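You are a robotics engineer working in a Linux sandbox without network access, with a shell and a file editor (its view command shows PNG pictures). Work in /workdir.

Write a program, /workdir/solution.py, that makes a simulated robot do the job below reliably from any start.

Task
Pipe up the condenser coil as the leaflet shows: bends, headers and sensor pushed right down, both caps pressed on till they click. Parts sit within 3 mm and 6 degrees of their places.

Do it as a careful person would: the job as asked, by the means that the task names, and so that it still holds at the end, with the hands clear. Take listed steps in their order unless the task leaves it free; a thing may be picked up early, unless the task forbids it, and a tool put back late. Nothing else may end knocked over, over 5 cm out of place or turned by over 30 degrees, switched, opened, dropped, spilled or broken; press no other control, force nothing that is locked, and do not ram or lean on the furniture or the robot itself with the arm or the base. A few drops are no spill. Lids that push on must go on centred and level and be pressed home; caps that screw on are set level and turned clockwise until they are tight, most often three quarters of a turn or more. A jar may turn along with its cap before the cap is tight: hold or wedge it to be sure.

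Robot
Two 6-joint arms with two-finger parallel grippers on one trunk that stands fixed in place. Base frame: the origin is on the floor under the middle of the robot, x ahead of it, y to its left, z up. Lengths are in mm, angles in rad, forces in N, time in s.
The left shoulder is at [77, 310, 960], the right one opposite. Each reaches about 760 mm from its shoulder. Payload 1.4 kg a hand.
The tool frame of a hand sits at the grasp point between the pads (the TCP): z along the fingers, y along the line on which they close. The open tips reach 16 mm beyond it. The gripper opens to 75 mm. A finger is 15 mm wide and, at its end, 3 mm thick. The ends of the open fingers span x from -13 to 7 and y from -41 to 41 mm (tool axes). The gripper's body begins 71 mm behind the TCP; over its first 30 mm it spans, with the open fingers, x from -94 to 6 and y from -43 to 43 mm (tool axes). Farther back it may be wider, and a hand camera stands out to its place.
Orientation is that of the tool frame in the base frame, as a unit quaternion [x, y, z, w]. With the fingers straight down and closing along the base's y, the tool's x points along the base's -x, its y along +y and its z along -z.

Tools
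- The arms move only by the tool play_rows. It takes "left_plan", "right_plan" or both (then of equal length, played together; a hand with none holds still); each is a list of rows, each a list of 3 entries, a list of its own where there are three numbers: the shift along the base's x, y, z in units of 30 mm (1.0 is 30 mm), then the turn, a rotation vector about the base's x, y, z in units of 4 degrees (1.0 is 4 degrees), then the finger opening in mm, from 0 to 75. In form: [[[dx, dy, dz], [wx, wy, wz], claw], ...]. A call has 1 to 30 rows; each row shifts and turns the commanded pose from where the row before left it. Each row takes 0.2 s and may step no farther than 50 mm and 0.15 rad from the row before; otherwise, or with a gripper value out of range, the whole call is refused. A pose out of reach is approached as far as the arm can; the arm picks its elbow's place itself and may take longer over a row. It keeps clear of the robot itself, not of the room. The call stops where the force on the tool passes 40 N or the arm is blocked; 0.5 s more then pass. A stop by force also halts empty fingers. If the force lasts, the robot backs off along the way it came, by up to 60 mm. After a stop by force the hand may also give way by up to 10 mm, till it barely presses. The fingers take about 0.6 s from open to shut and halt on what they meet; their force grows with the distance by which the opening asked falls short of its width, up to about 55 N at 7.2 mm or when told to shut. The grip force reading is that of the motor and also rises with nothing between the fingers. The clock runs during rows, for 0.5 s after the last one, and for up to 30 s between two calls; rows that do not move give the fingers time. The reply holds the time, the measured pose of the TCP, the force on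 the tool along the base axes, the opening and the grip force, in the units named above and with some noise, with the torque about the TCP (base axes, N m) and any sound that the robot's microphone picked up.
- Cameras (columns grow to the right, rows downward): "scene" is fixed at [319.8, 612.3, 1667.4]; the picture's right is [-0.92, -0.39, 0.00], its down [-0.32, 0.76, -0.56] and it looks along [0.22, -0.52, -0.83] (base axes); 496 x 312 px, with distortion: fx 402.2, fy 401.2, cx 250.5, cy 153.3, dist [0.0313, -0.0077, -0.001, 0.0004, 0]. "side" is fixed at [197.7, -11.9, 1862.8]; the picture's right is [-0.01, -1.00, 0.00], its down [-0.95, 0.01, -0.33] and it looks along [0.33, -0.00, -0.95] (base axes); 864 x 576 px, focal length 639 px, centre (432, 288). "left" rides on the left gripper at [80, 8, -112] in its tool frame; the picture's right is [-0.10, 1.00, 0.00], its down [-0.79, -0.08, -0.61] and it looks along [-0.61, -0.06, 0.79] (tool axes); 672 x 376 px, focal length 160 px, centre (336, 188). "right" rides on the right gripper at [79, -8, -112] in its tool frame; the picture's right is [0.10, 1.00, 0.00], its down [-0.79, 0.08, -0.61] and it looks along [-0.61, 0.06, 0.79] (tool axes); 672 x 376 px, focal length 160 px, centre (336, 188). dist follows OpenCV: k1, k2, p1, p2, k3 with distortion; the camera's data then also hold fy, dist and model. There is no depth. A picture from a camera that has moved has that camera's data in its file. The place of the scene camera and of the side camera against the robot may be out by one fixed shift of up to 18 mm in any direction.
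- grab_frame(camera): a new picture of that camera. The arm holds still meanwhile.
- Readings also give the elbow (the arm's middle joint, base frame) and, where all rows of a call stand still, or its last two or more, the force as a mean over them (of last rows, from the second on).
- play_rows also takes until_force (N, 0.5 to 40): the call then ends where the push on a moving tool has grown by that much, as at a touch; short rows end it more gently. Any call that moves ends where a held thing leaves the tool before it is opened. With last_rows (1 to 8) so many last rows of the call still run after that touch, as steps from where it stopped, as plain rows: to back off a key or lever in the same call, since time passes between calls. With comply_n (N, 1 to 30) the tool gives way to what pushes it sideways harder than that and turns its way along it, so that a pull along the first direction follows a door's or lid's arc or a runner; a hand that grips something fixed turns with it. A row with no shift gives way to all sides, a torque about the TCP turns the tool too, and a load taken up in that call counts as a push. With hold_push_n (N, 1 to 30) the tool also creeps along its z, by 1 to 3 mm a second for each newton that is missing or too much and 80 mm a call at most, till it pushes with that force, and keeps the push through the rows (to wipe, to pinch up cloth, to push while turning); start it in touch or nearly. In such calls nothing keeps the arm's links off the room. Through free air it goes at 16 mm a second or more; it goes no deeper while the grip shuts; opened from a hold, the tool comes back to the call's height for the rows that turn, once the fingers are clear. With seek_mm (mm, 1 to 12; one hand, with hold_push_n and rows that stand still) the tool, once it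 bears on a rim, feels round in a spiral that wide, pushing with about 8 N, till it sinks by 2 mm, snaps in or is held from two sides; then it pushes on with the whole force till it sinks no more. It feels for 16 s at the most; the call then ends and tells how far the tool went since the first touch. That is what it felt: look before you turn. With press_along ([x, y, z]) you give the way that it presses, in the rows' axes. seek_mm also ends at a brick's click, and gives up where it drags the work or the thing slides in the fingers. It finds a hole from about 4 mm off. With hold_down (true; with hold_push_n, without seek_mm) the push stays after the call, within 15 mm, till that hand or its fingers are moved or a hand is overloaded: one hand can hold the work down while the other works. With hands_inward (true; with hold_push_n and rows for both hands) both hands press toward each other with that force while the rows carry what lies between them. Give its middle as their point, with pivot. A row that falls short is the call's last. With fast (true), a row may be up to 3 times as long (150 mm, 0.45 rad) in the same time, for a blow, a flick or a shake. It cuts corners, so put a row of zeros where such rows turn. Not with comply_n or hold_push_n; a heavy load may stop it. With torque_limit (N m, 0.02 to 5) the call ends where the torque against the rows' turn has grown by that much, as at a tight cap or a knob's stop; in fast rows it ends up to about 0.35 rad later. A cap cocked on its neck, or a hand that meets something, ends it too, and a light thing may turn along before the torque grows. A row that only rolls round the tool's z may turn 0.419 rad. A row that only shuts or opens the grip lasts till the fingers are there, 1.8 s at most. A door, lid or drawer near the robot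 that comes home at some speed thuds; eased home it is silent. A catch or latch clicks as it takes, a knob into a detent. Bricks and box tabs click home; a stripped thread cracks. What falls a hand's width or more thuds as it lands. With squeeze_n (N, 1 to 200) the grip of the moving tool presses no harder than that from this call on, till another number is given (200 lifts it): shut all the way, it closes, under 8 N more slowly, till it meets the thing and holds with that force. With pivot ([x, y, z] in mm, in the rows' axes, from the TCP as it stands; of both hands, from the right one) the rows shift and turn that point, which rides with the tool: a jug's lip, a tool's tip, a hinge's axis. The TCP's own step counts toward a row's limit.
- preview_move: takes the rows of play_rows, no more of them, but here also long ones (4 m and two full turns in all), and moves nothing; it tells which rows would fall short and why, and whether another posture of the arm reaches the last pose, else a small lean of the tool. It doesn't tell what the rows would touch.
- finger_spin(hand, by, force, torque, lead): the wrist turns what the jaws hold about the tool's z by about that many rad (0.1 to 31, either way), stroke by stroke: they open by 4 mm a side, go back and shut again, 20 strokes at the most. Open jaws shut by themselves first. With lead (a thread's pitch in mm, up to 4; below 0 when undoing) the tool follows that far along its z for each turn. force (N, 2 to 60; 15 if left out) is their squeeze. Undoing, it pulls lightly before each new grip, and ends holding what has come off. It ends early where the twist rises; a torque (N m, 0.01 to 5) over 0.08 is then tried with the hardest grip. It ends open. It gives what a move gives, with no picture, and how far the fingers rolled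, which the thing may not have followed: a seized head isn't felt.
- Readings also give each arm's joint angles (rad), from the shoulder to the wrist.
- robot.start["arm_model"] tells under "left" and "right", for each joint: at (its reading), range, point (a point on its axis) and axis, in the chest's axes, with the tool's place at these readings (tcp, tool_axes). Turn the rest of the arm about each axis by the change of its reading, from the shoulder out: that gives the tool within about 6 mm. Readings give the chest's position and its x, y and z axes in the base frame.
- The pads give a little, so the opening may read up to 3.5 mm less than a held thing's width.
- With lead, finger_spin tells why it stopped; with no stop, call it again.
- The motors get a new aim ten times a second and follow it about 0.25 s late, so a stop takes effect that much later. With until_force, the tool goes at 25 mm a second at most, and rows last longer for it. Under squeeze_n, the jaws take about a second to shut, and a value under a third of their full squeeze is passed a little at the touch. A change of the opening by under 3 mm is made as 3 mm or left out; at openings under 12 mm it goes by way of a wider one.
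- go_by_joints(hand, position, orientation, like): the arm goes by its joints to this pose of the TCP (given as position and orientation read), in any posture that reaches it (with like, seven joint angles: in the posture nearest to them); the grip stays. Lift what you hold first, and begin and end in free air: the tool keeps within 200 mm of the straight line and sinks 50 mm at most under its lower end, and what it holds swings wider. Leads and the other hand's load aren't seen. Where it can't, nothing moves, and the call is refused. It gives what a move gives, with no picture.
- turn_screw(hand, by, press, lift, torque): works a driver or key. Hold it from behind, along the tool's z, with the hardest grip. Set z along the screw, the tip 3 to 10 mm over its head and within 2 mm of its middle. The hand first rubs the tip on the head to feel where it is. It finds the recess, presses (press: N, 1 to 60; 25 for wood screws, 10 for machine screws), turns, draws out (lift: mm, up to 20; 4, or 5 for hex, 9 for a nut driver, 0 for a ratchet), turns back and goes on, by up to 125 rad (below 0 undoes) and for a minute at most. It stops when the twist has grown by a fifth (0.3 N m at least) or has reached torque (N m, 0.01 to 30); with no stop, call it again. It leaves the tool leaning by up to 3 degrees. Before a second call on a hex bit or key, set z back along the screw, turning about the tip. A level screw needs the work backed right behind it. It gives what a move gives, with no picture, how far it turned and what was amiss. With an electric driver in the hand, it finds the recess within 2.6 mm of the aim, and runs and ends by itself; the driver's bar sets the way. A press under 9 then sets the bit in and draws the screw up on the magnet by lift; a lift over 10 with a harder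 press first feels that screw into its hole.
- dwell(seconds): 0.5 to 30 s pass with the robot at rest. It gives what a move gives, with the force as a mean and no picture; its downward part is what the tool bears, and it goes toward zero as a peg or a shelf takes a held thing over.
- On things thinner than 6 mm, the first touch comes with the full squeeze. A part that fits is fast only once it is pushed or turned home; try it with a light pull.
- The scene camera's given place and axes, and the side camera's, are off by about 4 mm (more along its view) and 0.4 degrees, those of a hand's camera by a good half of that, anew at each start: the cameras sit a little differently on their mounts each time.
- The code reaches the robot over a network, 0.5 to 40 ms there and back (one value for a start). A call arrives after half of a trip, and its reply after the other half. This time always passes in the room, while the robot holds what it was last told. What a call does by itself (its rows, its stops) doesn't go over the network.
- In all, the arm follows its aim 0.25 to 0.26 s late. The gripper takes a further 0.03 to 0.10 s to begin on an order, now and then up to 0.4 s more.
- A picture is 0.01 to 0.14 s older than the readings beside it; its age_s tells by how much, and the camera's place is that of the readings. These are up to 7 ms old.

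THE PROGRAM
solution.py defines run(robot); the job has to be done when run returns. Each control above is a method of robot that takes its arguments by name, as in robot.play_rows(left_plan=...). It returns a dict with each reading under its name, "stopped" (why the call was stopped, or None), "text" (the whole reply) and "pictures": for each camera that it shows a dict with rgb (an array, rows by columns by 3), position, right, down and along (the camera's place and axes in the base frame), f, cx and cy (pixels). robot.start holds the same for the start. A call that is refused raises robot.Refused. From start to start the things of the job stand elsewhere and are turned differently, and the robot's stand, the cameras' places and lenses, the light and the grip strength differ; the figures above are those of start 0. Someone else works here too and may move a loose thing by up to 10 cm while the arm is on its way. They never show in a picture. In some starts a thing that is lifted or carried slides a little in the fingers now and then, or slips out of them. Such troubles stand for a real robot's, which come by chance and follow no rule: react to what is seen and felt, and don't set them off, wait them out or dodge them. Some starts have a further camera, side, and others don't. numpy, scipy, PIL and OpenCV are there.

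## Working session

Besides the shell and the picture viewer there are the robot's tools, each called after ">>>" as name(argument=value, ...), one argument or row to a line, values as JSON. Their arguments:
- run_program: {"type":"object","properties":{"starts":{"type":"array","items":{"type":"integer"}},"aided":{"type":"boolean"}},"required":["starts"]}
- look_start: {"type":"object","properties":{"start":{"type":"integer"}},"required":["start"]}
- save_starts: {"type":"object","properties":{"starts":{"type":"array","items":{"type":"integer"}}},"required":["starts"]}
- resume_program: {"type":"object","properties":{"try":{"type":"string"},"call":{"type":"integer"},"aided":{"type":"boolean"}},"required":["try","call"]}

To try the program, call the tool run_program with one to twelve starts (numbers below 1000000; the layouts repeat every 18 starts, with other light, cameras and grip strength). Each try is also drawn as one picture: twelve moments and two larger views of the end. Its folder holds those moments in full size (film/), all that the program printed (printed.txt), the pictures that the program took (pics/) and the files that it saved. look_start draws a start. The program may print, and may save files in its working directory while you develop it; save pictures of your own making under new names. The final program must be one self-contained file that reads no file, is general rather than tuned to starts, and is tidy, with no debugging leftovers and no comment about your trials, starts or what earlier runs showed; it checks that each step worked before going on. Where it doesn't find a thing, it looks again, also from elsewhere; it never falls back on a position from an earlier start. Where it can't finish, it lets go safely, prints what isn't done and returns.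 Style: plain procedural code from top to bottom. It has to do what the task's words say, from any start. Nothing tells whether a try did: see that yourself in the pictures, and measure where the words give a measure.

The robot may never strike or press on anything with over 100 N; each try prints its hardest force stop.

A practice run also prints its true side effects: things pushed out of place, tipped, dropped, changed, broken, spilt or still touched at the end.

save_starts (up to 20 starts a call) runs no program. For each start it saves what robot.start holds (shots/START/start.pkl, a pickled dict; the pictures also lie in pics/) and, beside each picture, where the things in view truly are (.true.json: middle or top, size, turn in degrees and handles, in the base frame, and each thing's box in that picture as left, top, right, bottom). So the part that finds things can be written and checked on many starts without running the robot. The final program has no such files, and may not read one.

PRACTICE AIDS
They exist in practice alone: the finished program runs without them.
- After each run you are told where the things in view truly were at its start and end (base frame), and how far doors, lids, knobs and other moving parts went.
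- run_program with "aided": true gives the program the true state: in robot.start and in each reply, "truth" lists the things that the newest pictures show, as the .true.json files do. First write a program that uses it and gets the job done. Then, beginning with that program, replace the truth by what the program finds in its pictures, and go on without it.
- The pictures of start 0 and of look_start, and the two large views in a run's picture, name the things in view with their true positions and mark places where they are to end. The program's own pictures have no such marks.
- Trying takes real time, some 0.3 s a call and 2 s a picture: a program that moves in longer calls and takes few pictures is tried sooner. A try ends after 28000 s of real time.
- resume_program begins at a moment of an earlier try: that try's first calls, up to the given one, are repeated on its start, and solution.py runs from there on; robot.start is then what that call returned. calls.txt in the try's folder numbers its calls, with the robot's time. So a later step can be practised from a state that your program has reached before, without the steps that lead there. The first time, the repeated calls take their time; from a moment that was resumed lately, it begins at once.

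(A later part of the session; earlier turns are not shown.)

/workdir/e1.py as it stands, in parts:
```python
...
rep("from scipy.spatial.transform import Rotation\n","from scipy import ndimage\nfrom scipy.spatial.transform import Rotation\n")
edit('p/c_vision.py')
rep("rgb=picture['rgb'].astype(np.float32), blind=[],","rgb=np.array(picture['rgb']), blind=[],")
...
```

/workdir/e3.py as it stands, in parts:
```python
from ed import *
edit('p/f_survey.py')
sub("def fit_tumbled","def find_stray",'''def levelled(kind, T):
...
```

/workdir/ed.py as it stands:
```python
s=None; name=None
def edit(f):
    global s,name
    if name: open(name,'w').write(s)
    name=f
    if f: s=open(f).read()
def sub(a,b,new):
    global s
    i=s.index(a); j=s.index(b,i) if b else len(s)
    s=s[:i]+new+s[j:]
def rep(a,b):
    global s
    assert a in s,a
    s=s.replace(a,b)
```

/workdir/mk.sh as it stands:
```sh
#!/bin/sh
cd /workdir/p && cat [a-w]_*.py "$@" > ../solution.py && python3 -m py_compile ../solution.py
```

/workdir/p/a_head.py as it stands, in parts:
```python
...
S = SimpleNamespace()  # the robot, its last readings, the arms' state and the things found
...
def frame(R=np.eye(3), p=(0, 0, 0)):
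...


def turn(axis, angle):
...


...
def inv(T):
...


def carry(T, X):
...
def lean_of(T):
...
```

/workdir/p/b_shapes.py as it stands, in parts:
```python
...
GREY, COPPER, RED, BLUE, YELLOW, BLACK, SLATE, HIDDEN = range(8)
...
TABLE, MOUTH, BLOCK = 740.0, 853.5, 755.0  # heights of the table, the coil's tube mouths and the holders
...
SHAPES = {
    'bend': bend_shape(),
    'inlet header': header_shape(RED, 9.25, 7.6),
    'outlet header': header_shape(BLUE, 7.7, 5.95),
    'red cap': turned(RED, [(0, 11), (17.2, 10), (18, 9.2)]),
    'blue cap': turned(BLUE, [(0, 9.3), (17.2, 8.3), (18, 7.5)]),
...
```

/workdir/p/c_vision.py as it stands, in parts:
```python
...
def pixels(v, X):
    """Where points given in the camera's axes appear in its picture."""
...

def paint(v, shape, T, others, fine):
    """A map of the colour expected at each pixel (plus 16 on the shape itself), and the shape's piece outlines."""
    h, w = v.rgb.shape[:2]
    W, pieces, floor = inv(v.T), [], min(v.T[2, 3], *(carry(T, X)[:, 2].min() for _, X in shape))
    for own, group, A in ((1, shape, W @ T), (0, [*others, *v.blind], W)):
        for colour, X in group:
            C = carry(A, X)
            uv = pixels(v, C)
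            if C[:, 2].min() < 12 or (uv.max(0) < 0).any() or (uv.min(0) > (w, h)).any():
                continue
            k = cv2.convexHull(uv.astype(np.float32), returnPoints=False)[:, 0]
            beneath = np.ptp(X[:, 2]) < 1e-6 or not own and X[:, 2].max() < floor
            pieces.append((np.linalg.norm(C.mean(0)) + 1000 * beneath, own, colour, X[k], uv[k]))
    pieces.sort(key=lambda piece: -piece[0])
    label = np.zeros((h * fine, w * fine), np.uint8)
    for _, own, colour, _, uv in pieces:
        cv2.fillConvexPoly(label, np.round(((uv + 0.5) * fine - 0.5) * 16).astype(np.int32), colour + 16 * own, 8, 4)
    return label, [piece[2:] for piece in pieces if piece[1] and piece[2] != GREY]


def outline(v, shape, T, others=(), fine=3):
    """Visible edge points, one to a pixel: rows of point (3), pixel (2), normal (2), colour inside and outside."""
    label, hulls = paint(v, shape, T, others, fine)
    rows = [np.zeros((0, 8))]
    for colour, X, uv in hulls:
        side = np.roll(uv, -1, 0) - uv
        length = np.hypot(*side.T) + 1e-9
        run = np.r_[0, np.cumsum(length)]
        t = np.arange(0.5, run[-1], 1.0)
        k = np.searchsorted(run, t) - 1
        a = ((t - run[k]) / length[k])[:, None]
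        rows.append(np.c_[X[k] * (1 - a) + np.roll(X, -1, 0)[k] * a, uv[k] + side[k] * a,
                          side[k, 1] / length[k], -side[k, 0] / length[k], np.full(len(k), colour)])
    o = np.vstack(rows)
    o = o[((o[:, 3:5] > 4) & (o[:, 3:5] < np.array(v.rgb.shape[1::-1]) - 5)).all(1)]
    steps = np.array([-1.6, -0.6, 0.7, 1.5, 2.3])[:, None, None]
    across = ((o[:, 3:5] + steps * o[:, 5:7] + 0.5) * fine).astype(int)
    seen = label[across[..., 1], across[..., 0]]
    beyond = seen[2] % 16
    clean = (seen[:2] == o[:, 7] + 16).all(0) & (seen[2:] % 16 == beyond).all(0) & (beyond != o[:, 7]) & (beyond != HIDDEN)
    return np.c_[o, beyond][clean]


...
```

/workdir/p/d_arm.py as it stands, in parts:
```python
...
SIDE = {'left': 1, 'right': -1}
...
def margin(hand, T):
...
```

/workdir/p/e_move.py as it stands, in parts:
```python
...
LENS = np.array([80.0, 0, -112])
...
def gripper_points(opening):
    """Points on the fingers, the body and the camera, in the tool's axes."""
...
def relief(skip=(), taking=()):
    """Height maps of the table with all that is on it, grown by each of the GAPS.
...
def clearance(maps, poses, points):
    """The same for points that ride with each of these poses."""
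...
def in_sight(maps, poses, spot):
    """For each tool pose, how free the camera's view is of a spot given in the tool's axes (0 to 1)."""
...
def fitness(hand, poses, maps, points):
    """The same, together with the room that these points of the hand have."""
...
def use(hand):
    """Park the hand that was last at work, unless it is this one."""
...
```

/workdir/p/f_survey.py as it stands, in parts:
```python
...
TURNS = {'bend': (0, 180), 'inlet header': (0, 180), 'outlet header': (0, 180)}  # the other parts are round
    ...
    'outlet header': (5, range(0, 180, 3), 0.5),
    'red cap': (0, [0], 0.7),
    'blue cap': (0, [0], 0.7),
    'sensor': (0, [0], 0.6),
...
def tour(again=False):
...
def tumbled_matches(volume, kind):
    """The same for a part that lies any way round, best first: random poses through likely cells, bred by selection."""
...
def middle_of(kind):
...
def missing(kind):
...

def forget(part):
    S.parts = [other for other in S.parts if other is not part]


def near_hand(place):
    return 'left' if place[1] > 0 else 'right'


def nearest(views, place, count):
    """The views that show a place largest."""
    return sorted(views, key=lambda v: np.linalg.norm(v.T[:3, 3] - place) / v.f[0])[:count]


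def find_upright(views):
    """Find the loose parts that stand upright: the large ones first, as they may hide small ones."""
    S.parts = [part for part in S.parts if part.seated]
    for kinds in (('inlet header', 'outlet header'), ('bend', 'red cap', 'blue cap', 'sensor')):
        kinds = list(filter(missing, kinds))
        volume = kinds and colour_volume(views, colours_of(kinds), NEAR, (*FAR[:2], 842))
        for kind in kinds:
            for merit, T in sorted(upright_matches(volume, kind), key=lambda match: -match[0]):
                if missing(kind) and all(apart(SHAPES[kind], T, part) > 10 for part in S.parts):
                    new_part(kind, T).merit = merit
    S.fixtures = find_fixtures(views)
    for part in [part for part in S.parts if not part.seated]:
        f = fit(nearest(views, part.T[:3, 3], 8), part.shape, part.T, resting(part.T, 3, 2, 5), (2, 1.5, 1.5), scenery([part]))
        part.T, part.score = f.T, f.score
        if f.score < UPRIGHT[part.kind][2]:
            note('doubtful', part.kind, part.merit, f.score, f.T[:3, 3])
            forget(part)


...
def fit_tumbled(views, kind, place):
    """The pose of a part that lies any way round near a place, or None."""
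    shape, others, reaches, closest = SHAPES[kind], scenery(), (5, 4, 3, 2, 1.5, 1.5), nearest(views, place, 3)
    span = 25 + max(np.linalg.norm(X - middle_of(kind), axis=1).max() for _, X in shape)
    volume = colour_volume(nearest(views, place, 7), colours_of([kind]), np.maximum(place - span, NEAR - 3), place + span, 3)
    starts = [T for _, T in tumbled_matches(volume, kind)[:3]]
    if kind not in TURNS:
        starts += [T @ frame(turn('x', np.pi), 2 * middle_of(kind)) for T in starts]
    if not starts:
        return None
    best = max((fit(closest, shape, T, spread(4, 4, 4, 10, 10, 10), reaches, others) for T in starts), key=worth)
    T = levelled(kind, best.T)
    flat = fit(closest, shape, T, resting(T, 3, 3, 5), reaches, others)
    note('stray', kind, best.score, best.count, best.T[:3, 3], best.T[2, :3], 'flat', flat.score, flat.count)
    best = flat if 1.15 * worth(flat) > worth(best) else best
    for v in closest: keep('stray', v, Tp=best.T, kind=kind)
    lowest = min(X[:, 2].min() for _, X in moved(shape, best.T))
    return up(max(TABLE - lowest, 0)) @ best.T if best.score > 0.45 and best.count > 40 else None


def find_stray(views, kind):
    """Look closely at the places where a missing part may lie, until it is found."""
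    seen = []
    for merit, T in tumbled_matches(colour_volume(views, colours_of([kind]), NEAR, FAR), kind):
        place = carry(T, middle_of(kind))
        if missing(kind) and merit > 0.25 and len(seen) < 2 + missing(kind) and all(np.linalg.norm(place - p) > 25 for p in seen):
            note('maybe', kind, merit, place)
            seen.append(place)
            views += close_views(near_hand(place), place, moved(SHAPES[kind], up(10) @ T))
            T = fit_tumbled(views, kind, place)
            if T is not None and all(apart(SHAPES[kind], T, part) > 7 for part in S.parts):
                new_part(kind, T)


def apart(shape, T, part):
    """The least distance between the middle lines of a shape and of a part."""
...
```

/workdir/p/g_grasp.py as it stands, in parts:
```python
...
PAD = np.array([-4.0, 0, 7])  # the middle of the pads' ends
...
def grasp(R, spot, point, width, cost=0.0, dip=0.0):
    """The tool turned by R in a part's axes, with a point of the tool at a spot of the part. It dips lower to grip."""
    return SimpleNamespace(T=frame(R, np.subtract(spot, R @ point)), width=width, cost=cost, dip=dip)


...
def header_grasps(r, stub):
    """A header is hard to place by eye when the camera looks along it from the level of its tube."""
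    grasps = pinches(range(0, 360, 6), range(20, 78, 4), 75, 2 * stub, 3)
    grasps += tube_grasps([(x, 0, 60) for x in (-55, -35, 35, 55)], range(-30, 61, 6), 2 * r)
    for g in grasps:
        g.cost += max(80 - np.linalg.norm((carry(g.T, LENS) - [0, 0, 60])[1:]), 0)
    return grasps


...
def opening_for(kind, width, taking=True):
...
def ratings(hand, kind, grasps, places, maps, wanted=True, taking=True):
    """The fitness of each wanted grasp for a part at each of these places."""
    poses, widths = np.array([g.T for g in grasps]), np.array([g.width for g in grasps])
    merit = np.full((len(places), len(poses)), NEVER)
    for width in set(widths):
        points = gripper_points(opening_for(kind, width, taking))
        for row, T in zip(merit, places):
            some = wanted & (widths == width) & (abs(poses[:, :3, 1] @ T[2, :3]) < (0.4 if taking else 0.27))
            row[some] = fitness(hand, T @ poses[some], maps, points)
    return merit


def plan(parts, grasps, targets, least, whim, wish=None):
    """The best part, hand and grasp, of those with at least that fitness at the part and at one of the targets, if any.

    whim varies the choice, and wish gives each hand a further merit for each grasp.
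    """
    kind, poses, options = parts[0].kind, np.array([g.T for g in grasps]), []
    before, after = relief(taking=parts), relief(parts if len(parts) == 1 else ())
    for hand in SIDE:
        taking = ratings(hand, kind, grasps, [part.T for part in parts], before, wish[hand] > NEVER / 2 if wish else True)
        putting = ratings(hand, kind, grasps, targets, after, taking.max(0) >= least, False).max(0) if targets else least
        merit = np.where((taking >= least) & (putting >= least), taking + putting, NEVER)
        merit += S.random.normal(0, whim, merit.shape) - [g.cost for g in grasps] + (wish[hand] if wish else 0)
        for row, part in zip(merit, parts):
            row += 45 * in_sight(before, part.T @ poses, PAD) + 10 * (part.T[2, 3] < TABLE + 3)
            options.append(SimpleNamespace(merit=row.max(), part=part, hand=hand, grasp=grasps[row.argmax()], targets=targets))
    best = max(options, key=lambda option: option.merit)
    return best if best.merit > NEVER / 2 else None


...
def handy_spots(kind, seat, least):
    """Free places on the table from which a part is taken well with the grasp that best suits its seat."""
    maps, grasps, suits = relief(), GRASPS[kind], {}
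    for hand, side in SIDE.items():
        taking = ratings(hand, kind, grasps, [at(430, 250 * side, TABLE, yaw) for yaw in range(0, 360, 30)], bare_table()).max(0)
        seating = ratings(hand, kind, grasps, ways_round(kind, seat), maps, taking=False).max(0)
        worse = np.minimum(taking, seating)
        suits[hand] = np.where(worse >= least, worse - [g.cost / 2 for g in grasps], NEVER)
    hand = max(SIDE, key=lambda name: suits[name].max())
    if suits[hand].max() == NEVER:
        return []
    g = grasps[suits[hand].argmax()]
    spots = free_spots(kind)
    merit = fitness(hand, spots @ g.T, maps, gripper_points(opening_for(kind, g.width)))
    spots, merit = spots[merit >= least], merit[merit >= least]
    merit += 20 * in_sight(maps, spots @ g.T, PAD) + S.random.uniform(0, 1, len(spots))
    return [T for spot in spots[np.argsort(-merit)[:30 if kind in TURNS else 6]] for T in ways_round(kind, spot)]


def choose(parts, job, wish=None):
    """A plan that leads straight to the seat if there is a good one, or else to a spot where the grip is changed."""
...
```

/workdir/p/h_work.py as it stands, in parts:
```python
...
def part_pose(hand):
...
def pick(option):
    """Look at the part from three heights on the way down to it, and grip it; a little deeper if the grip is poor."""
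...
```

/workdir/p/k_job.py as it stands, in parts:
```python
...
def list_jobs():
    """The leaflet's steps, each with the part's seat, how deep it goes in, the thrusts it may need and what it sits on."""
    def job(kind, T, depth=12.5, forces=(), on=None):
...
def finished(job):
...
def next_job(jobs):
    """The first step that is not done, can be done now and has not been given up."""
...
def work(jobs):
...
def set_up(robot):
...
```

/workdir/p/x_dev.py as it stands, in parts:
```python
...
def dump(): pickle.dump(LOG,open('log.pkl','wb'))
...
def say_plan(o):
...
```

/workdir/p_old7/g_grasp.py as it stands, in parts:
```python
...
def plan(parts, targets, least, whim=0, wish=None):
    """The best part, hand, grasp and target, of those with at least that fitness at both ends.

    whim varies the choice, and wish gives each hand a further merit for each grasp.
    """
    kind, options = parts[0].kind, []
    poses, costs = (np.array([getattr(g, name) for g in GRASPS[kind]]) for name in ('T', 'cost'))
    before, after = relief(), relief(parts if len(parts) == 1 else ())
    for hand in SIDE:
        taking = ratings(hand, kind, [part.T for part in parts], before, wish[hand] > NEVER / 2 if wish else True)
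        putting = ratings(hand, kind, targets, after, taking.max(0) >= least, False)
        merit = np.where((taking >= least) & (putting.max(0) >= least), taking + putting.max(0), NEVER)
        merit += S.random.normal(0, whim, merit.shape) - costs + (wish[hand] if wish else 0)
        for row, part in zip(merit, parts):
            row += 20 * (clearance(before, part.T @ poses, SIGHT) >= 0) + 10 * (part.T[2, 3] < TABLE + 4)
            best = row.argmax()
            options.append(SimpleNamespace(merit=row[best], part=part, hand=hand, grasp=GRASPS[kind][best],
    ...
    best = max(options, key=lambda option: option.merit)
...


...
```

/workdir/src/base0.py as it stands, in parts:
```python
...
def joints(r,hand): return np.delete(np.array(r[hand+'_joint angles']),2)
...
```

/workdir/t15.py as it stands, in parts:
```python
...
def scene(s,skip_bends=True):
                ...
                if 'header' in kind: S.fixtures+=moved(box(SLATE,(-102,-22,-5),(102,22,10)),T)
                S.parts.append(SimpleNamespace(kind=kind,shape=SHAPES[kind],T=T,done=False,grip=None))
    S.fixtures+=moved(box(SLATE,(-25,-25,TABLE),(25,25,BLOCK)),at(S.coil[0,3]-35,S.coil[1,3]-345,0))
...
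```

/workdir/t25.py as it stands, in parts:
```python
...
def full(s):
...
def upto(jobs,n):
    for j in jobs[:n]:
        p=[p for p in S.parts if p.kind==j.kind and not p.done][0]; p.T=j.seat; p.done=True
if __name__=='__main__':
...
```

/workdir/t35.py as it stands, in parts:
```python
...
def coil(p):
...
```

View /workdir/v/a.png

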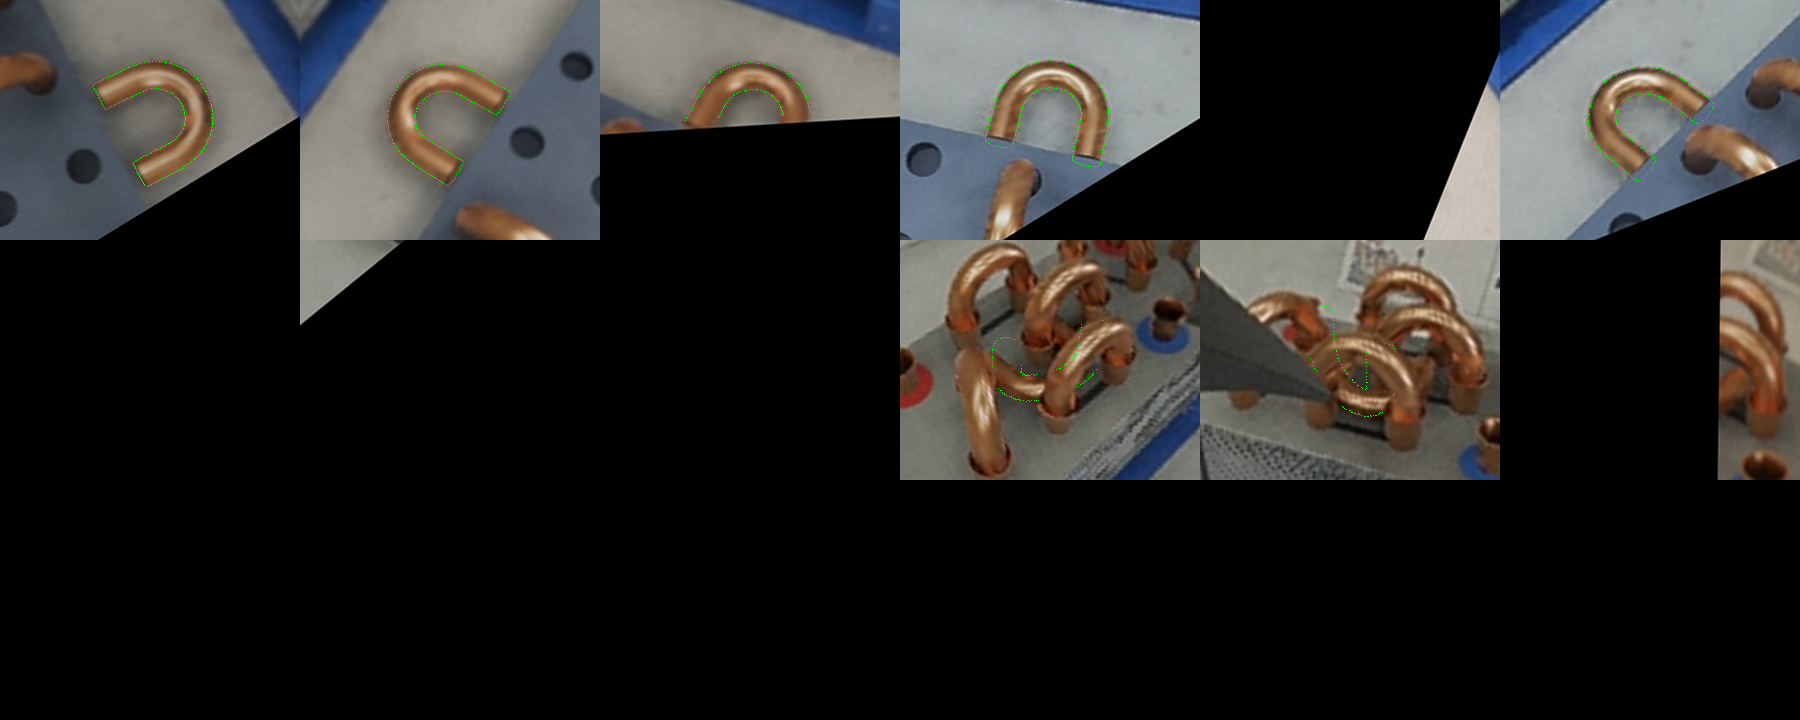

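```bash
cd /workdir; cat > e4.py <<'E'
from ed import *
edit('p/c_vision.py')
sub("def paint(","def outline",'''def paint(v, shape, T, others, fine):
    """A map of the colour expected at each pixel (plus 16 on the shape itself), and the shape's piece outlines."""
    h, w = v.rgb.shape[:2]
    pieces, own = [*shape, *others, *v.blind], len(shape)
    ends = np.cumsum([0] + [len(X) for _, X in pieces])
    X = np.vstack([X for _, X in pieces])
    W = np.vstack([carry(T, X[:ends[own]]), X[ends[own]:]])
    C = carry(inv(v.T), W)
    uv = pixels(v, C)
    low, high = (pick.reduceat(np.c_[uv, C[:, 2], W[:, 2]], ends[:-1]) for pick in (np.minimum, np.maximum))
    first, last = np.maximum(low[:own, :2].min(0) - 4, 0), np.minimum(high[:own, :2].max(0) + 4, (w, h))
    shown = (low[:, 2] > 12) & (high[:, :2] > first).all(1) & (low[:, :2] < last).all(1)
    beneath = (high[:, 3] - low[:, 3] < 1e-6) | (high[:, 3] < min(low[:own, 3].min(), v.T[2, 3]))
    depth = np.linalg.norm(np.add.reduceat(C, ends[:-1]), axis=1) / np.diff(ends) + 1000 * beneath
    label, hulls = np.zeros((h * fine, w * fine), np.uint8), []
    for k in sorted(np.flatnonzero(shown), key=lambda k: -depth[k]):
        colour, rim = pieces[k][0], ends[k] + cv2.convexHull(uv[ends[k]:ends[k + 1]].astype(np.float32), returnPoints=False)[:, 0]
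        cv2.fillConvexPoly(label, np.round(((uv[rim] + 0.5) * fine - 0.5) * 16).astype(np.int32), int(colour + 16 * (k < own)), 8, 4)
        if k < own and colour != GREY:
            hulls.append((colour, X[rim], uv[rim]))
    return label, hulls


''')
edit('p/f_survey.py')
sub("def nearest(","def find_upright",'''def nearest(views, place, count):
    """Of the views that show a place, those that show it largest."""
    def size(v):
        C = carry(inv(v.T), place)
        inside = C[2] > 0 and (abs(pixels(v, C) - v.c) < v.c - 20).all()
        return inside * v.f[0] / np.linalg.norm(C)

    return sorted(views, key=size, reverse=True)[:count]


''')
edit(None)
E
python3 e4.py; python3 t45.py 027_start204:0 027_start211:-1 027_start209:-1 027_start205:-1 027_start206:-2 2>&1 | sed 's/np.float64//g' | cut -c1-260
```

```text
== 027_start204 [12, 12] 11.1
upright 22s []
set()
== 027_start211 [12, 20, 20, 20, 20, 20, 20, 20, 20, 20, 20, 20, 20, 20, 20] 2723.8
upright 21s [('bend', 2)]
{('copper coil bend', (649.0, 39.0, 841.0), 91), ('copper coil bend', (441.0, 211.0, 746.0), 91)}
bend 10s [((0.71), [450.0, 221.0, 747.0]), ((0.71), [649.0, 56.0, 845.0]), ((0.71), [648.0, 56.0, 845.0]), ((0.71), [648.0, 55.0, 845.0]), ((0.67), [656.0, 43.0, 837.0])]
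    stray bend 0.92 431 [461.41 197.39 747.06] [ 0.01  1.   -0.01] flat 0.93 437
  2s
    stray bend 0.45 93 [629.28  54.89 867.74] [ 0.32  0.62 -0.72] flat 0.53 104
  2s
== 027_start209 [12, 12, 20, 16, 12, 12] 2212.4
    doubtful sensor 0.42 0.14 [ 469.6  -200.65  738.84]
upright 3s [('sensor', 1)]
{('yellow coil sensor', (468.0, -242.0, 748.0), 90)}
sensor 3s [((0.91), [472.0, -236.0, 750.0]), ((0.76), [394.0, -257.0, 912.0]), ((0.44), [422.0, -250.0, 855.0]), ((0.44), [422.0, -250.0, 853.0])]
    stray sensor 0.63 152 [ 458.64 -205.01  766.87] [ 0.51 -0.72 -0.46] flat 0.45 116
  0s
== 027_start205 [12, 20, 20, 20] 1836.6
    doubtful red cap 0.56 0.69 [794.18 389.77 738.49]
upright 26s [('bend', 3), ('red cap', 1)]
{('copper coil bend', (742.0, -67.0, 749.0), 96), ('copper coil bend', (457.0, 230.0, 746.0), 91)}
bend 14s [((0.61), [461.0, 216.0, 746.0]), ((0.61), [461.0, 216.0, 746.0]), ((0.61), [469.0, 215.0, 745.0]), ((0.53), [697.0, 129.0, 873.0]), ((0.53), [696.0, 129.0, 872.0])]
    stray bend 0.74 657 [476.65 241.37 746.49] [-0.   -1.   -0.05] flat 0.73 646
  4s
    stray bend 0.75 661 [476.72 241.4  746.07] [-0.   -1.   -0.04] flat 0.75 655
  3s
    stray bend 0.74 655 [476.67 241.37 746.42] [-0.   -1.   -0.04] flat 0.73 640
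  4s
red cap 13s [((0.68), [550.0, 319.0, 791.0]), ((0.67), [797.0, 392.0, 749.0]), ((0.52), [755.0, 368.0, 767.0]), ((0.47), [703.0, 384.0, 807.0]), ((0.41), [685.0, 339.0, 820.0])]
    stray red cap 0.18 39 [547.35 323.72 797.45] [ 0.24 -0.44 -0.87] flat 0.18 39
  2s
== 027_start206 [12, 12, 20, 20, 20, 12, 12, 12, 20, 20, 8] 1577.0
upright 29s [('bend', 1)]
{('inlet header', (818.0, 376.0, 793.0), 17), ('copper coil bend', (543.0, -76.0, 746.0), 91)}
bend 12s [((0.73), [542.0, -73.0, 746.0]), ((0.73), [542.0, -73.0, 746.0]), ((0.72), [542.0, -72.0, 747.0]), ((0.3), [414.0, -549.0, 936.0]), ((0.29), [416.0, -547.0, 936.0])]
    stray bend 0.89 719 [515.78 -71.98 746.38] [-0.02 -1.   -0.03] flat 0.88 704
  2s
274.876
```

View /workdir/v/a.png

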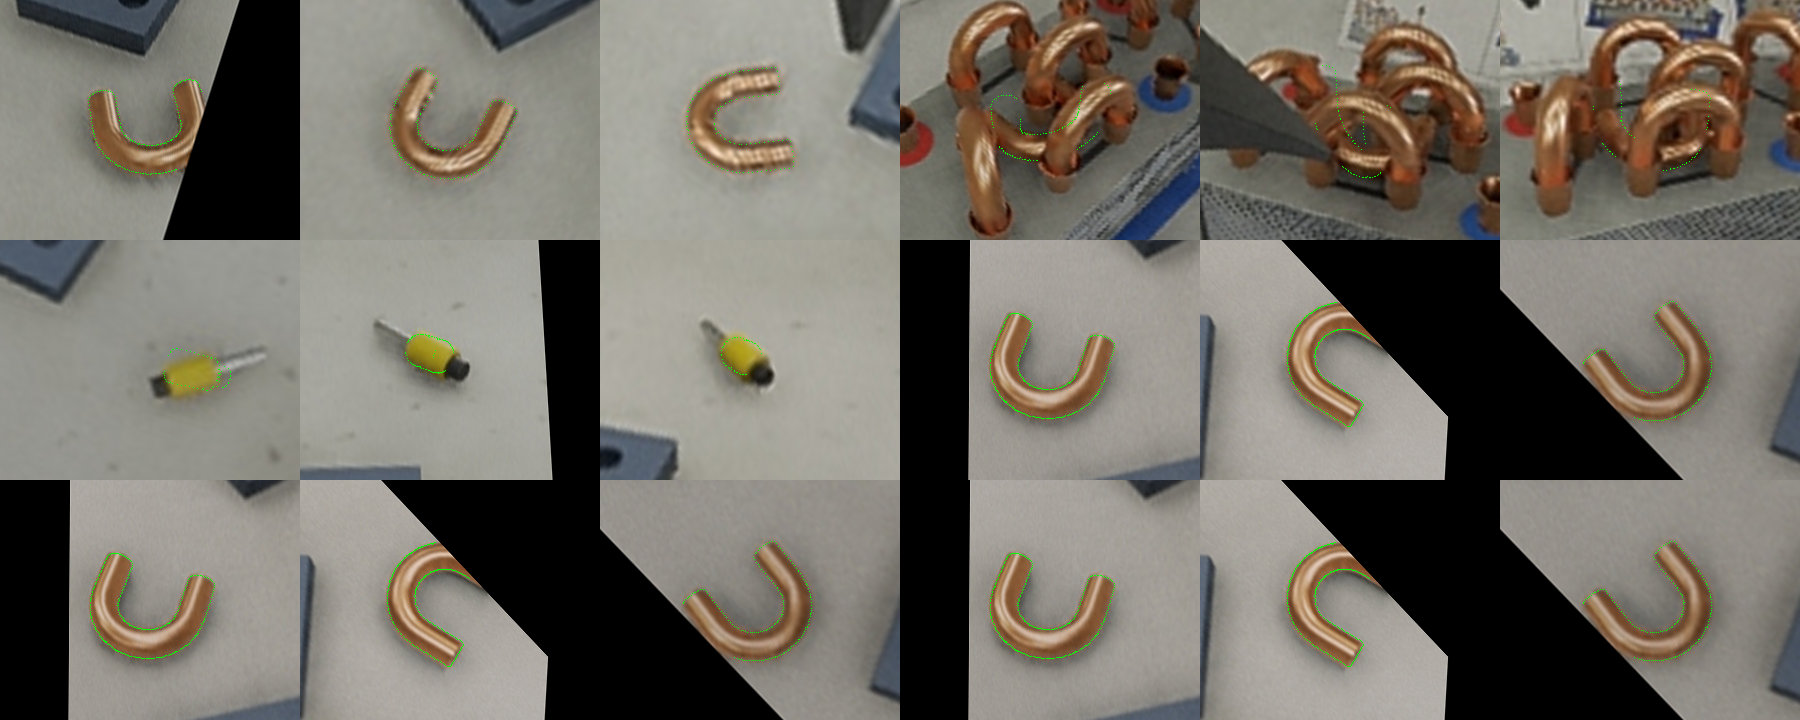

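```bash
cd /workdir; cat > e5.py <<'E'
from ed import *
edit('p/f_survey.py')
rep("""    starts = [T for _, T in tumbled_matches(volume, kind)[:3]]
    if kind not in TURNS:
        starts += [T @ frame(turn('x', np.pi), 2 * middle_of(kind)) for T in starts]
    if not starts:
        return None
""","""    starts = [T for _, T in tumbled_matches(volume, kind)[:4]]
    if not starts:
        return None
    if kind in TURNS:
        starts += [levelled(kind, T) for T in starts]
    else:  # the colours of a short part do not tell which way it points
        turns = [np.eye(3), turn('x', np.pi)] + [turn('z', a) @ turn('x', np.pi / 2) for a in np.radians(range(0, 360, 30))]
        starts = [frame(R, carry(starts[0], middle_of(kind)) - R @ middle_of(kind)) for R in turns]
""")
rep("""    \"\"\"Find the loose parts that stand upright: the large ones first, as they may hide small ones.\"\"\"
    S.parts = [part for part in S.parts if part.seated]
""","""    \"\"\"Find the loose parts that stand upright, the large ones first. Returns those that fit too poorly to be kept.\"\"\"
    S.parts, doubtful = [part for part in S.parts if part.seated], []
""")
rep("""            forget(part)


def levelled""","""            forget(part)
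            doubtful += [part] * (f.score > 0.35)
    return doubtful


def levelled""")
rep("""    find_upright(views)
    if any(map(missing, SHAPES)):
        views += tour(again=True)
        find_upright(views)
""","""    doubtful = find_upright(views)
    if any(map(missing, SHAPES)):
        views += tour(again=True)
        doubtful = find_upright(views)
""")
rep("""        find_stray(views, kind)
""","""        find_stray(views, kind)
    for part in doubtful:
        if missing(part.kind) and all(apart(part.shape, part.T, other) > 10 for other in S.parts):
            S.parts.append(part)
""")
rep("(0, [0], 0.7),\n    'blue cap': (0, [0], 0.7)","(0, [0], 0.65),\n    'blue cap': (0, [0], 0.65)")
rep("doubtful += [part] * (f.score > 0.35)","doubtful += [part] if f.score > 0.35 else []")
edit(None)
E
python3 e5.py; python3 t45.py 027_start211:-1 027_start209:-1 2>&1 | sed 's/np.float64//g' | cut -c1-200;  python3 -m cProfile -s tottime t45.py 027_start204:0 | head -16 | cut -c1-150; time python3 t17.py 0 1 2 3 2>&1 | cut -c1-200
```

```text
== 027_start211 [12, 20, 20, 20, 20, 20, 20, 20, 20, 20, 20, 20, 20, 20, 20] 2723.8
upright 21s [('bend', 2)]
{('copper coil bend', (441.0, 211.0, 746.0), 91), ('copper coil bend', (649.0, 39.0, 841.0), 91)}
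bend 11s [((0.71), [450.0, 221.0, 747.0]), ((0.71), [649.0, 56.0, 845.0]), ((0.71), [648.0, 56.0, 845.0]), ((0.71), [648.0, 55.0, 845.0]), ((0.67), [656.0, 43.0, 837.0])]
    stray bend 0.92 431 [461.41 197.39 747.06] [ 0.01  1.   -0.01] flat 0.93 437
  3s
    stray bend 0.54 98 [645.56  54.73 875.2 ] [ 0.01 -0.12 -0.99] flat 0.48 97
  4s
== 027_start209 [12, 12, 20, 16, 12, 12] 2212.4
    doubtful sensor 0.42 0.14 [ 469.6  -200.65  738.84]
upright 4s [('sensor', 1)]
{('yellow coil sensor', (468.0, -242.0, 748.0), 90)}
sensor 6s [((0.91), [472.0, -236.0, 750.0]), ((0.76), [394.0, -257.0, 912.0]), ((0.44), [422.0, -250.0, 855.0]), ((0.44), [422.0, -250.0, 853.0])]
    stray sensor 0.92 286 [ 493.66 -261.24  746.79] [0.01 1.   0.02] flat 0.9 279
  3s
264.252
== 027_start204 [12, 12] 11.1
upright 22s []
set()
209.824
         3613703 function calls (3596983 primitive calls) in 23.903 seconds

   Ordered by: internal time

   ncalls  tottime  percall  cumtime  percall filename:lineno(function)
        6    5.682    0.947    6.530    1.088 f_survey.py:119(upright_matches)
     3036    2.319    0.001    2.319    0.001 {remap}
        3    1.725    0.575    8.521    2.840 f_survey.py:73(colour_volume)
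     1223    1.432    0.001    1.432    0.001 c_vision.py:13(pixels)
    26304    1.144    0.000    1.171    0.000 a_head.py:47(carry)
      432    1.017    0.002    3.762    0.009 c_vision.py:31(paint)
    10396    0.682    0.000    0.841    0.000 _index_tricks_impl.py:344(__getitem__)
== 0 [652.  55.]
Traceback (most recent call last):
  File "/workdir/t17.py", line 12, in <module>
    o=choose(parts,j)
  File "/workdir/p/g_grasp.py", line 176, in choose
    option = targets and plan(upright, GRASPS[job.kind], targets, least, whim, wish)
                         ~~~~^^^^^^^^^^^^^^^^^^^^^^^^^^^^^^^^^^^^^^^^^^^^^^^^^^^^^^^
  File "/workdir/p/g_grasp.py", line 128, in plan
    before, after = relief(taking=parts), relief(parts if len(parts) == 1 else ())
                    ~~~~~~^^^^^^^^^^^^^^
  File "/workdir/p/e_move.py", line 32, in relief
    frail = [part for part in S.parts if part.kind == 'sensor' and part.T is not None and not part.seated
                                                                                              ^^^^^^^^^^^
AttributeError: 'types.SimpleNamespace' object has no attribute 'seated'
real	0m4.916s
user	0m3.308s
sys	0m0.140s
```

```bash
cd /workdir; sed -i 's/if best.score > 0.45 and best.count > 40/if best.score > 0.6 and best.count > 40/' p/f_survey.py; sed -i 's/T=T,done=False,grip=None/T=T,done=False,seated=False,grip=None/; s/p.T=j.seat; p.done=True/p.T=j.seat; p.done=p.seated=True/' t15.py t25.py; cat > t17.py <<'E'
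from t25 import *
import lg
lg.print=lambda *a,**k: builtins.print(*a,**k)
print=builtins.print
for s in map(int,sys.argv[1:]):
    jobs=full(s); S.reading['time']=0
    print('==',s,S.coil[:2,3]); t0=time.time()
    for j in jobs:
      for k in range(3):
        parts=[p for p in S.parts if p.kind==j.kind and not p.done]; t=time.time()
        o=choose(parts,j)
        if not o: print('NO PLAN',j.kind); parts[0].T=j.seat; parts[0].done=parts[0].seated=True; break
        pts=gripper_points(opening_for(o.part.kind,o.grasp.width))
        T=o.part.T@o.grasp.T; target=o.targets[fitness(o.hand,np.array(o.targets)@o.grasp.T,relief([o.part]),pts).argmax()]; U=target@o.grasp.T
        m=margin(o.hand,np.array([T,U])); g=clearance(relief(taking=[o.part]),np.array([T,U]),pts)
        if k or not o.direct or m.min()<10 or g.min()<2 or in_sight(relief(taking=[o.part]),T[None],PAD)[0]<.6 or ('header' in j.kind and o.grasp.cost>15): print(k,'%.0fs'%(time.time()-t),round(o.grasp.cost),end=' '); say_plan(o)
        o.part.T=target; o.part.done=o.part.seated=o.direct; j.set_down=not o.direct
        if o.direct: break
    print('   %.0fs'%(time.time()-t0))
E
(python3 t17.py 0 1 2 3 4 5 6 7 8 > /tmp/a.txt 2>&1 & python3 t17.py 9 10 11 12 13 14 15 16 17 > /tmp/b.txt 2>&1; wait); cat /tmp/a.txt /tmp/b.txt | sed 's/PLAN 0s//; s/lean 0 //; s/cant 0 //' | cut -c1-150
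```

```text
== 0 [652.  55.]
NO PLAN blue cap
   31s
== 1 [586.   1.]
   14s
== 2 [667.   7.]
0 1s 4   bend right 68 [ 482. -122.  745.] tilt 56 50.8 margin [32. 20.] gap [2. 4.] sight 0.0
0 1s 3   bend right 72 [473.  46. 745.] tilt 48 50.8 margin [46. 28.] gap [2. 4.] sight 0.0
0 2s 0  VIA bend right 146 [ 484. -164.  745.] tilt 0 12.7 margin [29. 42.] gap [ 6. 12.] sight 1.0
1 1s 8   bend left 144 [400. -90. 740.] tilt 51 12.7 margin [51. 24.] gap [6. 6.] sight 1.0
0 1s 12   red cap left 114 [705. 344. 740.] tilt 54 21.3 margin [37. 10.] gap [4. 8.] sight 1.0
   18s
== 3 [664. -14.]
0 1s 4   bend right 71 [ 497. -164.  745.] tilt 54 50.8 margin [27. 24.] gap [2. 4.] sight 0.0
0 1s 2   bend right 73 [487.   4. 745.] tilt 46 50.8 margin [46. 31.] gap [2. 4.] sight 0.0
0 2s 0  VIA bend right 146 [ 500. -206.  745.] tilt 0 12.7 margin [27. 39.] gap [ 6. 12.] sight 1.0
1 0s 8   bend left 144 [400. -90. 740.] tilt 54 12.7 margin [34. 28.] gap [6. 6.] sight 1.0
0 5s 29   red cap left 70 [561. 242. 740.] tilt 56 21.3 margin [32. 14.] gap [0. 8.] sight 1.0
0 9s 29   blue cap right 64 [ 765. -412.  740.] tilt 56 18 margin [ 5. 53.] gap [0. 8.] sight 1.0
   24s
== 4 [643.  97.]
0 1s 8   inlet header left 120 [740. 392. 745.] tilt 76 15.8 margin [ 7. 24.] gap [4. 8.] sight 1.0
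   11s
== 5 [646.  16.]
0 1s 3   bend left 72 [473. 179. 745.] tilt 48 50.8 margin [35. 26.] gap [2. 4.] sight 0.0
NO PLAN red cap
NO PLAN blue cap
   49s
== 6 [664.   1.]
0 3s 7  VIA inlet header left 134 [752. 279. 745.] tilt 72 15.8 margin [20. 28.] gap [ 4. 12.] sight 1.0
1 1s 5   inlet header left 147 [610. 450. 740.] tilt 60 15.8 margin [47. 30.] gap [ 4. 12.] sight 1.0
   12s
== 7 [631.  58.]
0 2s 0  VIA bend right 145 [ 507. -137.  745.] tilt 3 12.7 margin [26. 47.] gap [ 6. 12.] sight 1.0
1 0s 6   bend left 146 [ 400. -120.  740.] tilt 39 12.7 margin [61. 29.] gap [6. 6.] sight 1.0
0 0s 52   outlet header right 91 [ 742. -208.  745.] tilt 60 12.7 margin [27. 23.] gap [ 6. 12.] sight 1.0
NO PLAN red cap
   20s
== 8 [655.  49.]
   11s
== 9 [661.  94.]
0 0s 4   bend left 57 [482. 191. 745.] tilt 56 50.8 margin [21. 10.] gap [2. 4.] sight 0.0
   14s
== 10 [655. -17.]
   19s
== 11 [655.  79.]
0 1s 2   bend left 73 [493. 181. 745.] tilt 46 50.8 margin [22. 30.] gap [2. 4.] sight 0.0
0 4s 0  VIA bend left 146 [509. 306. 745.] tilt 0 12.7 margin [27. 35.] gap [ 6. 12.] sight 1.0
1 1s 4   bend left 79 [490. 420. 740.] tilt 56 50.8 margin [40.  8.] gap [0. 4.] sight 1.0
0 1s 4   bend right 71 [466. -27. 745.] tilt 54 50.8 margin [42. 26.] gap [2. 4.] sight 0.0
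   17s
== 12 [601.  46.]
NO PLAN blue cap
   27s
== 13 [637. -50.]
0 2s 0  VIA bend right 112 [ 565. -234.  740.] tilt 34 50.8 margin [72. 28.] gap [0. 8.] sight 1.0
1 0s 6   bend right 143 [ 490. -480.  740.] tilt 39 12.7 margin [79. 30.] gap [4. 6.] sight 1.0
   12s
== 14 [652. 100.]
0 1s 1   bend left 96 [491. 319. 745.] tilt 40 50.8 margin [ 9. 12.] gap [2. 4.] sight 1.0
0 1s 4   bend left 61 [488. 235. 745.] tilt 56 50.8 margin [11. 21.] gap [2. 4.] sight 0.0
NO PLAN red cap
NO PLAN blue cap
   60s
== 15 [637.  97.]
0 1s 1   bend left 74 [523. 290. 745.] tilt 40 50.8 margin [29. 26.] gap [2. 4.] sight 0.0
0 1s 3   bend left 67 [489. 126. 745.] tilt 52 50.8 margin [21. 18.] gap [2. 4.] sight 0.0
0 1s 3  VIA bend left 143 [497. 167. 745.] tilt 18 12.7 margin [59. 67.] gap [ 6. 12.] sight 1.0
1 0s 7   bend right 145 [370.  60. 740.] tilt 48 12.7 margin [38. 30.] gap [6. 6.] sight 1.0
0 0s 24   outlet header right 121 [ 690. -159.  745.] tilt 60 12.7 margin [44. 35.] gap [ 6. 12.] sight 1.0
   14s
== 16 [607. -11.]
   10s
== 17 [607.  31.]
0 1s 1   bend left 128 [488. -82. 740.] tilt 38 50.8 margin [62. 26.] gap [6. 4.] sight 0.6
0 1s 0  VIA bend left 146 [454. 105. 745.] tilt 0 12.7 margin [31. 38.] gap [ 6. 12.] sight 1.0
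1 0s 5   bend right 147 [370.   0. 740.] tilt 36 12.7 margin [76. 29.] gap [6. 6.] sight 1.0
   10s
```

```bash
cd /workdir; cat > e6.py <<'E'
from ed import *
edit('p/g_grasp.py')
rep('''    """The fitness of each wanted grasp for a part at each of these places."""
    poses, widths = np.array([g.T for g in grasps]), np.array([g.width for g in grasps])
''','''    """The fitness of each wanted grasp for a part at each of these places. Taking it also needs a good view of it."""
    poses, widths, blur = (np.array([getattr(g, name) for g in grasps]) for name in ('T', 'width', 'blur'))
''')
rep("""            row[some] = fitness(hand, T @ poses[some], maps, points)
""","""            row[some] = fitness(hand, T @ poses[some], maps, points)
            if taking:
                row[some] -= blur[some] + 40 * (1 - in_sight(maps, T @ poses[some], PAD))
""")
rep("width=width, cost=cost, dip=dip)","width=width, cost=cost, dip=dip, blur=0.0)")
rep("g.cost += max(80 - np.linalg.norm((carry(g.T, LENS) - [0, 0, 60])[1:]), 0)","g.blur = np.clip(80 - np.linalg.norm((carry(g.T, LENS) - [0, 0, 60])[1:]), 0, 50)")
rep("row += 45 * in_sight(before, part.T @ poses, PAD) + 10 * (part.T[2, 3] < TABLE + 3)","row += 10 * (part.T[2, 3] < TABLE + 3)")
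rep("kind, poses, options = parts[0].kind, np.array([g.T for g in grasps]), []","kind, options = parts[0].kind, []")
rep("""    merit = fitness(hand, spots @ g.T, maps, gripper_points(opening_for(kind, g.width)))
    spots, merit = spots[merit >= least], merit[merit >= least]
    merit += 20 * in_sight(maps, spots @ g.T, PAD) + S.random.uniform(0, 1, len(spots))
""","""    merit = fitness(hand, spots @ g.T, maps, gripper_points(opening_for(kind, g.width))) - 40 * (1 - in_sight(maps, spots @ g.T, PAD))
    spots, merit = spots[merit >= least], merit[merit >= least]
    merit -= np.linalg.norm(spots[:, :2, 3] - [430, 250 * SIDE[hand]], axis=1) / 100
""")
edit(None)
E
python3 e6.py; sed -i "s/o.grasp.cost>15/o.grasp.blur>10/; s/round(o.grasp.cost)/round(o.grasp.blur)/" t17.py; sed -i "s/        o=choose(parts,j)/        o=None if j.on and j.kind in FARS.get(s,'') else choose(parts,j)/; s/^print=builtins.print/print=builtins.print; FARS={0:'blue cap',3:'blue cap',5:'red cap blue cap',7:'red cap',12:'blue cap',14:'red cap blue cap'}/; s/if not o: print('NO PLAN',j.kind);/if not o: j.kind in FARS.get(s,'') or print('NO PLAN',j.kind);/" t17.py
(python3 t17.py 0 1 2 3 4 5 6 7 8 > /tmp/a.txt 2>&1 & python3 t17.py 9 10 11 12 13 14 15 16 17 > /tmp/b.txt 2>&1; wait); cat /tmp/a.txt /tmp/b.txt | sed 's/PLAN 0s//; s/lean 0 //; s/cant 0 //; s/sight 1.0//' | grep -v '^   [0-9]*s' | cut -c1-150
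```

```text
== 0 [652.  55.]
== 1 [586.   1.]
== 2 [667.   7.]
0 2s 0  VIA bend right 100 [ 482. -122.  745.] tilt 0 12.7 margin [25. 44.] gap [ 6. 12.] 
1 1s 0   bend right 91 [ 430. -270.  740.] tilt 54 50.8 margin [35. 13.] gap [6. 4.] 
0 3s 0  VIA bend right 100 [ 484. -164.  745.] tilt 0 12.7 margin [29. 47.] gap [ 6. 12.] 
1 1s 0   bend right 101 [ 430. -270.  740.] tilt 48 50.8 margin [54. 28.] gap [6. 4.] 
0 1s 0   red cap left 69 [705. 344. 740.] tilt 54 21.3 margin [37. 10.] gap [4. 8.] 
== 3 [664. -14.]
0 2s 0  VIA bend right 100 [ 497. -164.  745.] tilt 0 12.7 margin [25. 25.] gap [ 6. 12.] 
1 1s 0   bend right 100 [ 430. -240.  740.] tilt 54 50.8 margin [32. 24.] gap [6. 4.] 
0 1s 0  VIA bend right 100 [ 500. -206.  745.] tilt 0 12.7 margin [27. 25.] gap [ 6. 12.] 
1 0s 0   bend right 101 [ 430. -240.  740.] tilt 46 50.8 margin [50. 31.] gap [6. 4.] 
0 1s 0  VIA bend left 82 [492. -80. 745.] tilt 34 50.8 margin [30. 42.] gap [2. 8.] 
1 0s 0   bend left 95 [430. 240. 740.] tilt 54 12.7 margin [42. 28.] gap [4. 6.] 
0 10s 0   red cap left 25 [561. 242. 740.] tilt 56 21.3 margin [32. 14.] gap [0. 8.] 
== 4 [643.  97.]
0 1s 0   inlet header left 75 [740. 392. 745.] tilt 76 15.8 margin [ 7. 24.] gap [4. 8.] 
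== 5 [646.  16.]
0 2s 0  VIA bend left 100 [471. 221. 745.] tilt 0 12.7 margin [35. 44.] gap [ 6. 12.] 
1 1s 0   bend left 101 [400. 240. 740.] tilt 48 50.8 margin [42. 26.] gap [6. 4.] 
== 6 [664.   1.]
0 4s 0  VIA inlet header left 89 [752. 279. 745.] tilt 72 15.8 margin [20. 25.] gap [ 4. 12.] 
1 0s 0   inlet header left 102 [400. 240. 740.] tilt 60 15.8 margin [30. 30.] gap [ 4. 12.] 
== 7 [631.  58.]
0 1s 0  VIA bend left 80 [ 507. -137.  745.] tilt 46 50.8 margin [24. 48.] gap [2. 8.] 
1 0s 0   bend left 98 [430. 240. 740.] tilt 39 12.7 margin [60. 29.] gap [4. 6.] 
0 3s 0  VIA outlet header right 96 [ 742. -208.  745.] tilt 60 12.7 margin [26. 45.] gap [ 6. 12.] 
1 1s 0   outlet header left 109 [430. 210. 740.] tilt 44 12.7 margin [47. 30.] gap [ 6. 12.] 
== 8 [655.  49.]
== 9 [661.  94.]
0 2s 0  VIA bend left 110 [477. 308. 740.] tilt 34 50.8 margin [35. 59.] gap [6. 8.] 
1 0s 0   bend left 57 [482. 191. 745.] tilt 56 50.8 margin [21. 10.] gap [2. 4.] 
== 10 [655. -17.]
== 11 [655.  79.]
0 1s 0  VIA bend left 100 [509. 306. 745.] tilt 0 12.7 margin [27. 43.] gap [ 6. 12.] 
1 0s 0   bend left 101 [430. 240. 740.] tilt 46 50.8 margin [50. 30.] gap [6. 4.] 
0 3s 0  VIA bend left 100 [504. 265. 745.] tilt 0 12.7 margin [28. 43.] gap [ 6. 12.] 
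1 2s 0   bend left 34 [430. 240. 740.] tilt 56 50.8 margin [27.  8.] gap [0. 4.] 
== 12 [601.  46.]
== 13 [637. -50.]
0 3s 0  VIA bend right 67 [ 565. -234.  740.] tilt 34 50.8 margin [72. 22.] gap [0. 8.] 
1 0s 0   bend right 101 [ 430. -270.  740.] tilt 39 12.7 margin [68. 30.] gap [6. 6.] 
== 14 [652. 100.]
0 1s 0   bend left 51 [491. 319. 745.] tilt 40 50.8 margin [ 9. 12.] gap [2. 4.] 
0 3s 0  VIA bend left 110 [ 472. -112.  740.] tilt 36 50.8 margin [24. 57.] gap [6. 8.] 
1 0s 0   bend left 92 [400. 240. 740.] tilt 54 50.8 margin [39. 14.] gap [6. 4.] 
== 15 [637.  97.]
0 3s 0  VIA bend left 103 [ 478. -153.  740.] tilt 51 12.7 margin [60. 43.] gap [ 6. 12.] 
1 2s 0   bend left 102 [430. 240. 740.] tilt 40 50.8 margin [59. 26.] gap [6. 4.] 
0 3s 0  VIA bend left 100 [497. 167. 745.] tilt 0 12.7 margin [25. 46.] gap [ 6. 12.] 
1 1s 0   bend left 100 [430. 240. 740.] tilt 54 50.8 margin [38. 25.] gap [6. 4.] 
0 0s 19   outlet header right 76 [ 690. -159.  745.] tilt 60 12.7 margin [44. 35.] gap [ 6. 12.] 
== 16 [607. -11.]
== 17 [607.  31.]
0 1s 0   bend left 86 [488. -82. 740.] tilt 38 50.8 margin [62. 26.] gap [6. 4.] sight 0.6
0 1s 0  VIA bend right 82 [454. 105. 745.] tilt 34 50.8 margin [42. 40.] gap [2. 8.] 
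1 0s 0   bend right 98 [ 400. -240.  740.] tilt 36 12.7 margin [74. 29.] gap [4. 6.] 
```

```bash
cd /workdir; cat > p/x9.py <<'E'
x_quiet=1
def drop_test(robot,which,drops):
    global play
    jobs=[]; real=play
    rng=np.random.default_rng(int(abs(sum(robot.start['left_position'])*1000+robot.start['pictures']['scene']['rgb'].sum()))%10**8)
    def fake(hand,joints,opening=None,**o):
        import inspect as I
        names=[f.function for f in I.stack(0)[1:4]]; job=next_job(jobs)
        if S.arms[hand].held and names[:2]==['travel','put'] and getattr(job,'drop',0):
            job.drop-=1; k=int(rng.integers(2,max(3,min(len(joints)-2,14))))
            real(hand,joints[:k]); T=part_pose(hand); real(hand,[joints[k-1]]*2,min(S.reading[hand+'_width']+25,75)); real(hand,[joints[k-1]]*2,0)
            print('DROP',job.kind,k,len(joints),T[:3,3].round(),S.reading['time'])
            return 'dropped'
        return real(hand,joints,opening,**o)
    play=fake
    try:
        grab=robot.grab_frame
        class Wrap:
            def __getattr__(self,n): return getattr(robot,n)
            def grab_frame(self,**k):
                r=grab(**k); S.truth=r.get('truth'); return r
        set_up(Wrap()); every=list_jobs(); jobs+=[every[k] for k in which]; S.upset=jobs[0]
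        for k in drops: every[k].drop=1
        global choose
        base=choose
        def eager(parts,job,wish=None):
            fallen=[p for p in parts if lean_of(p.T)>9]
            return (fallen and base(fallen,job,wish)) or base(parts,job,wish)
        choose=eager
        work(jobs)
        use(None)
    finally:
        dump(); print('done',''.join(str(int(finished(j))) for j in jobs),S.reading['time'])
E
cat > p/x9a.py <<'E'
def run(robot): drop_test(robot,[0,14],[0,14])
E
./mk.sh x_dev.py x9.py x9a.py
```

```text
(no output)
```

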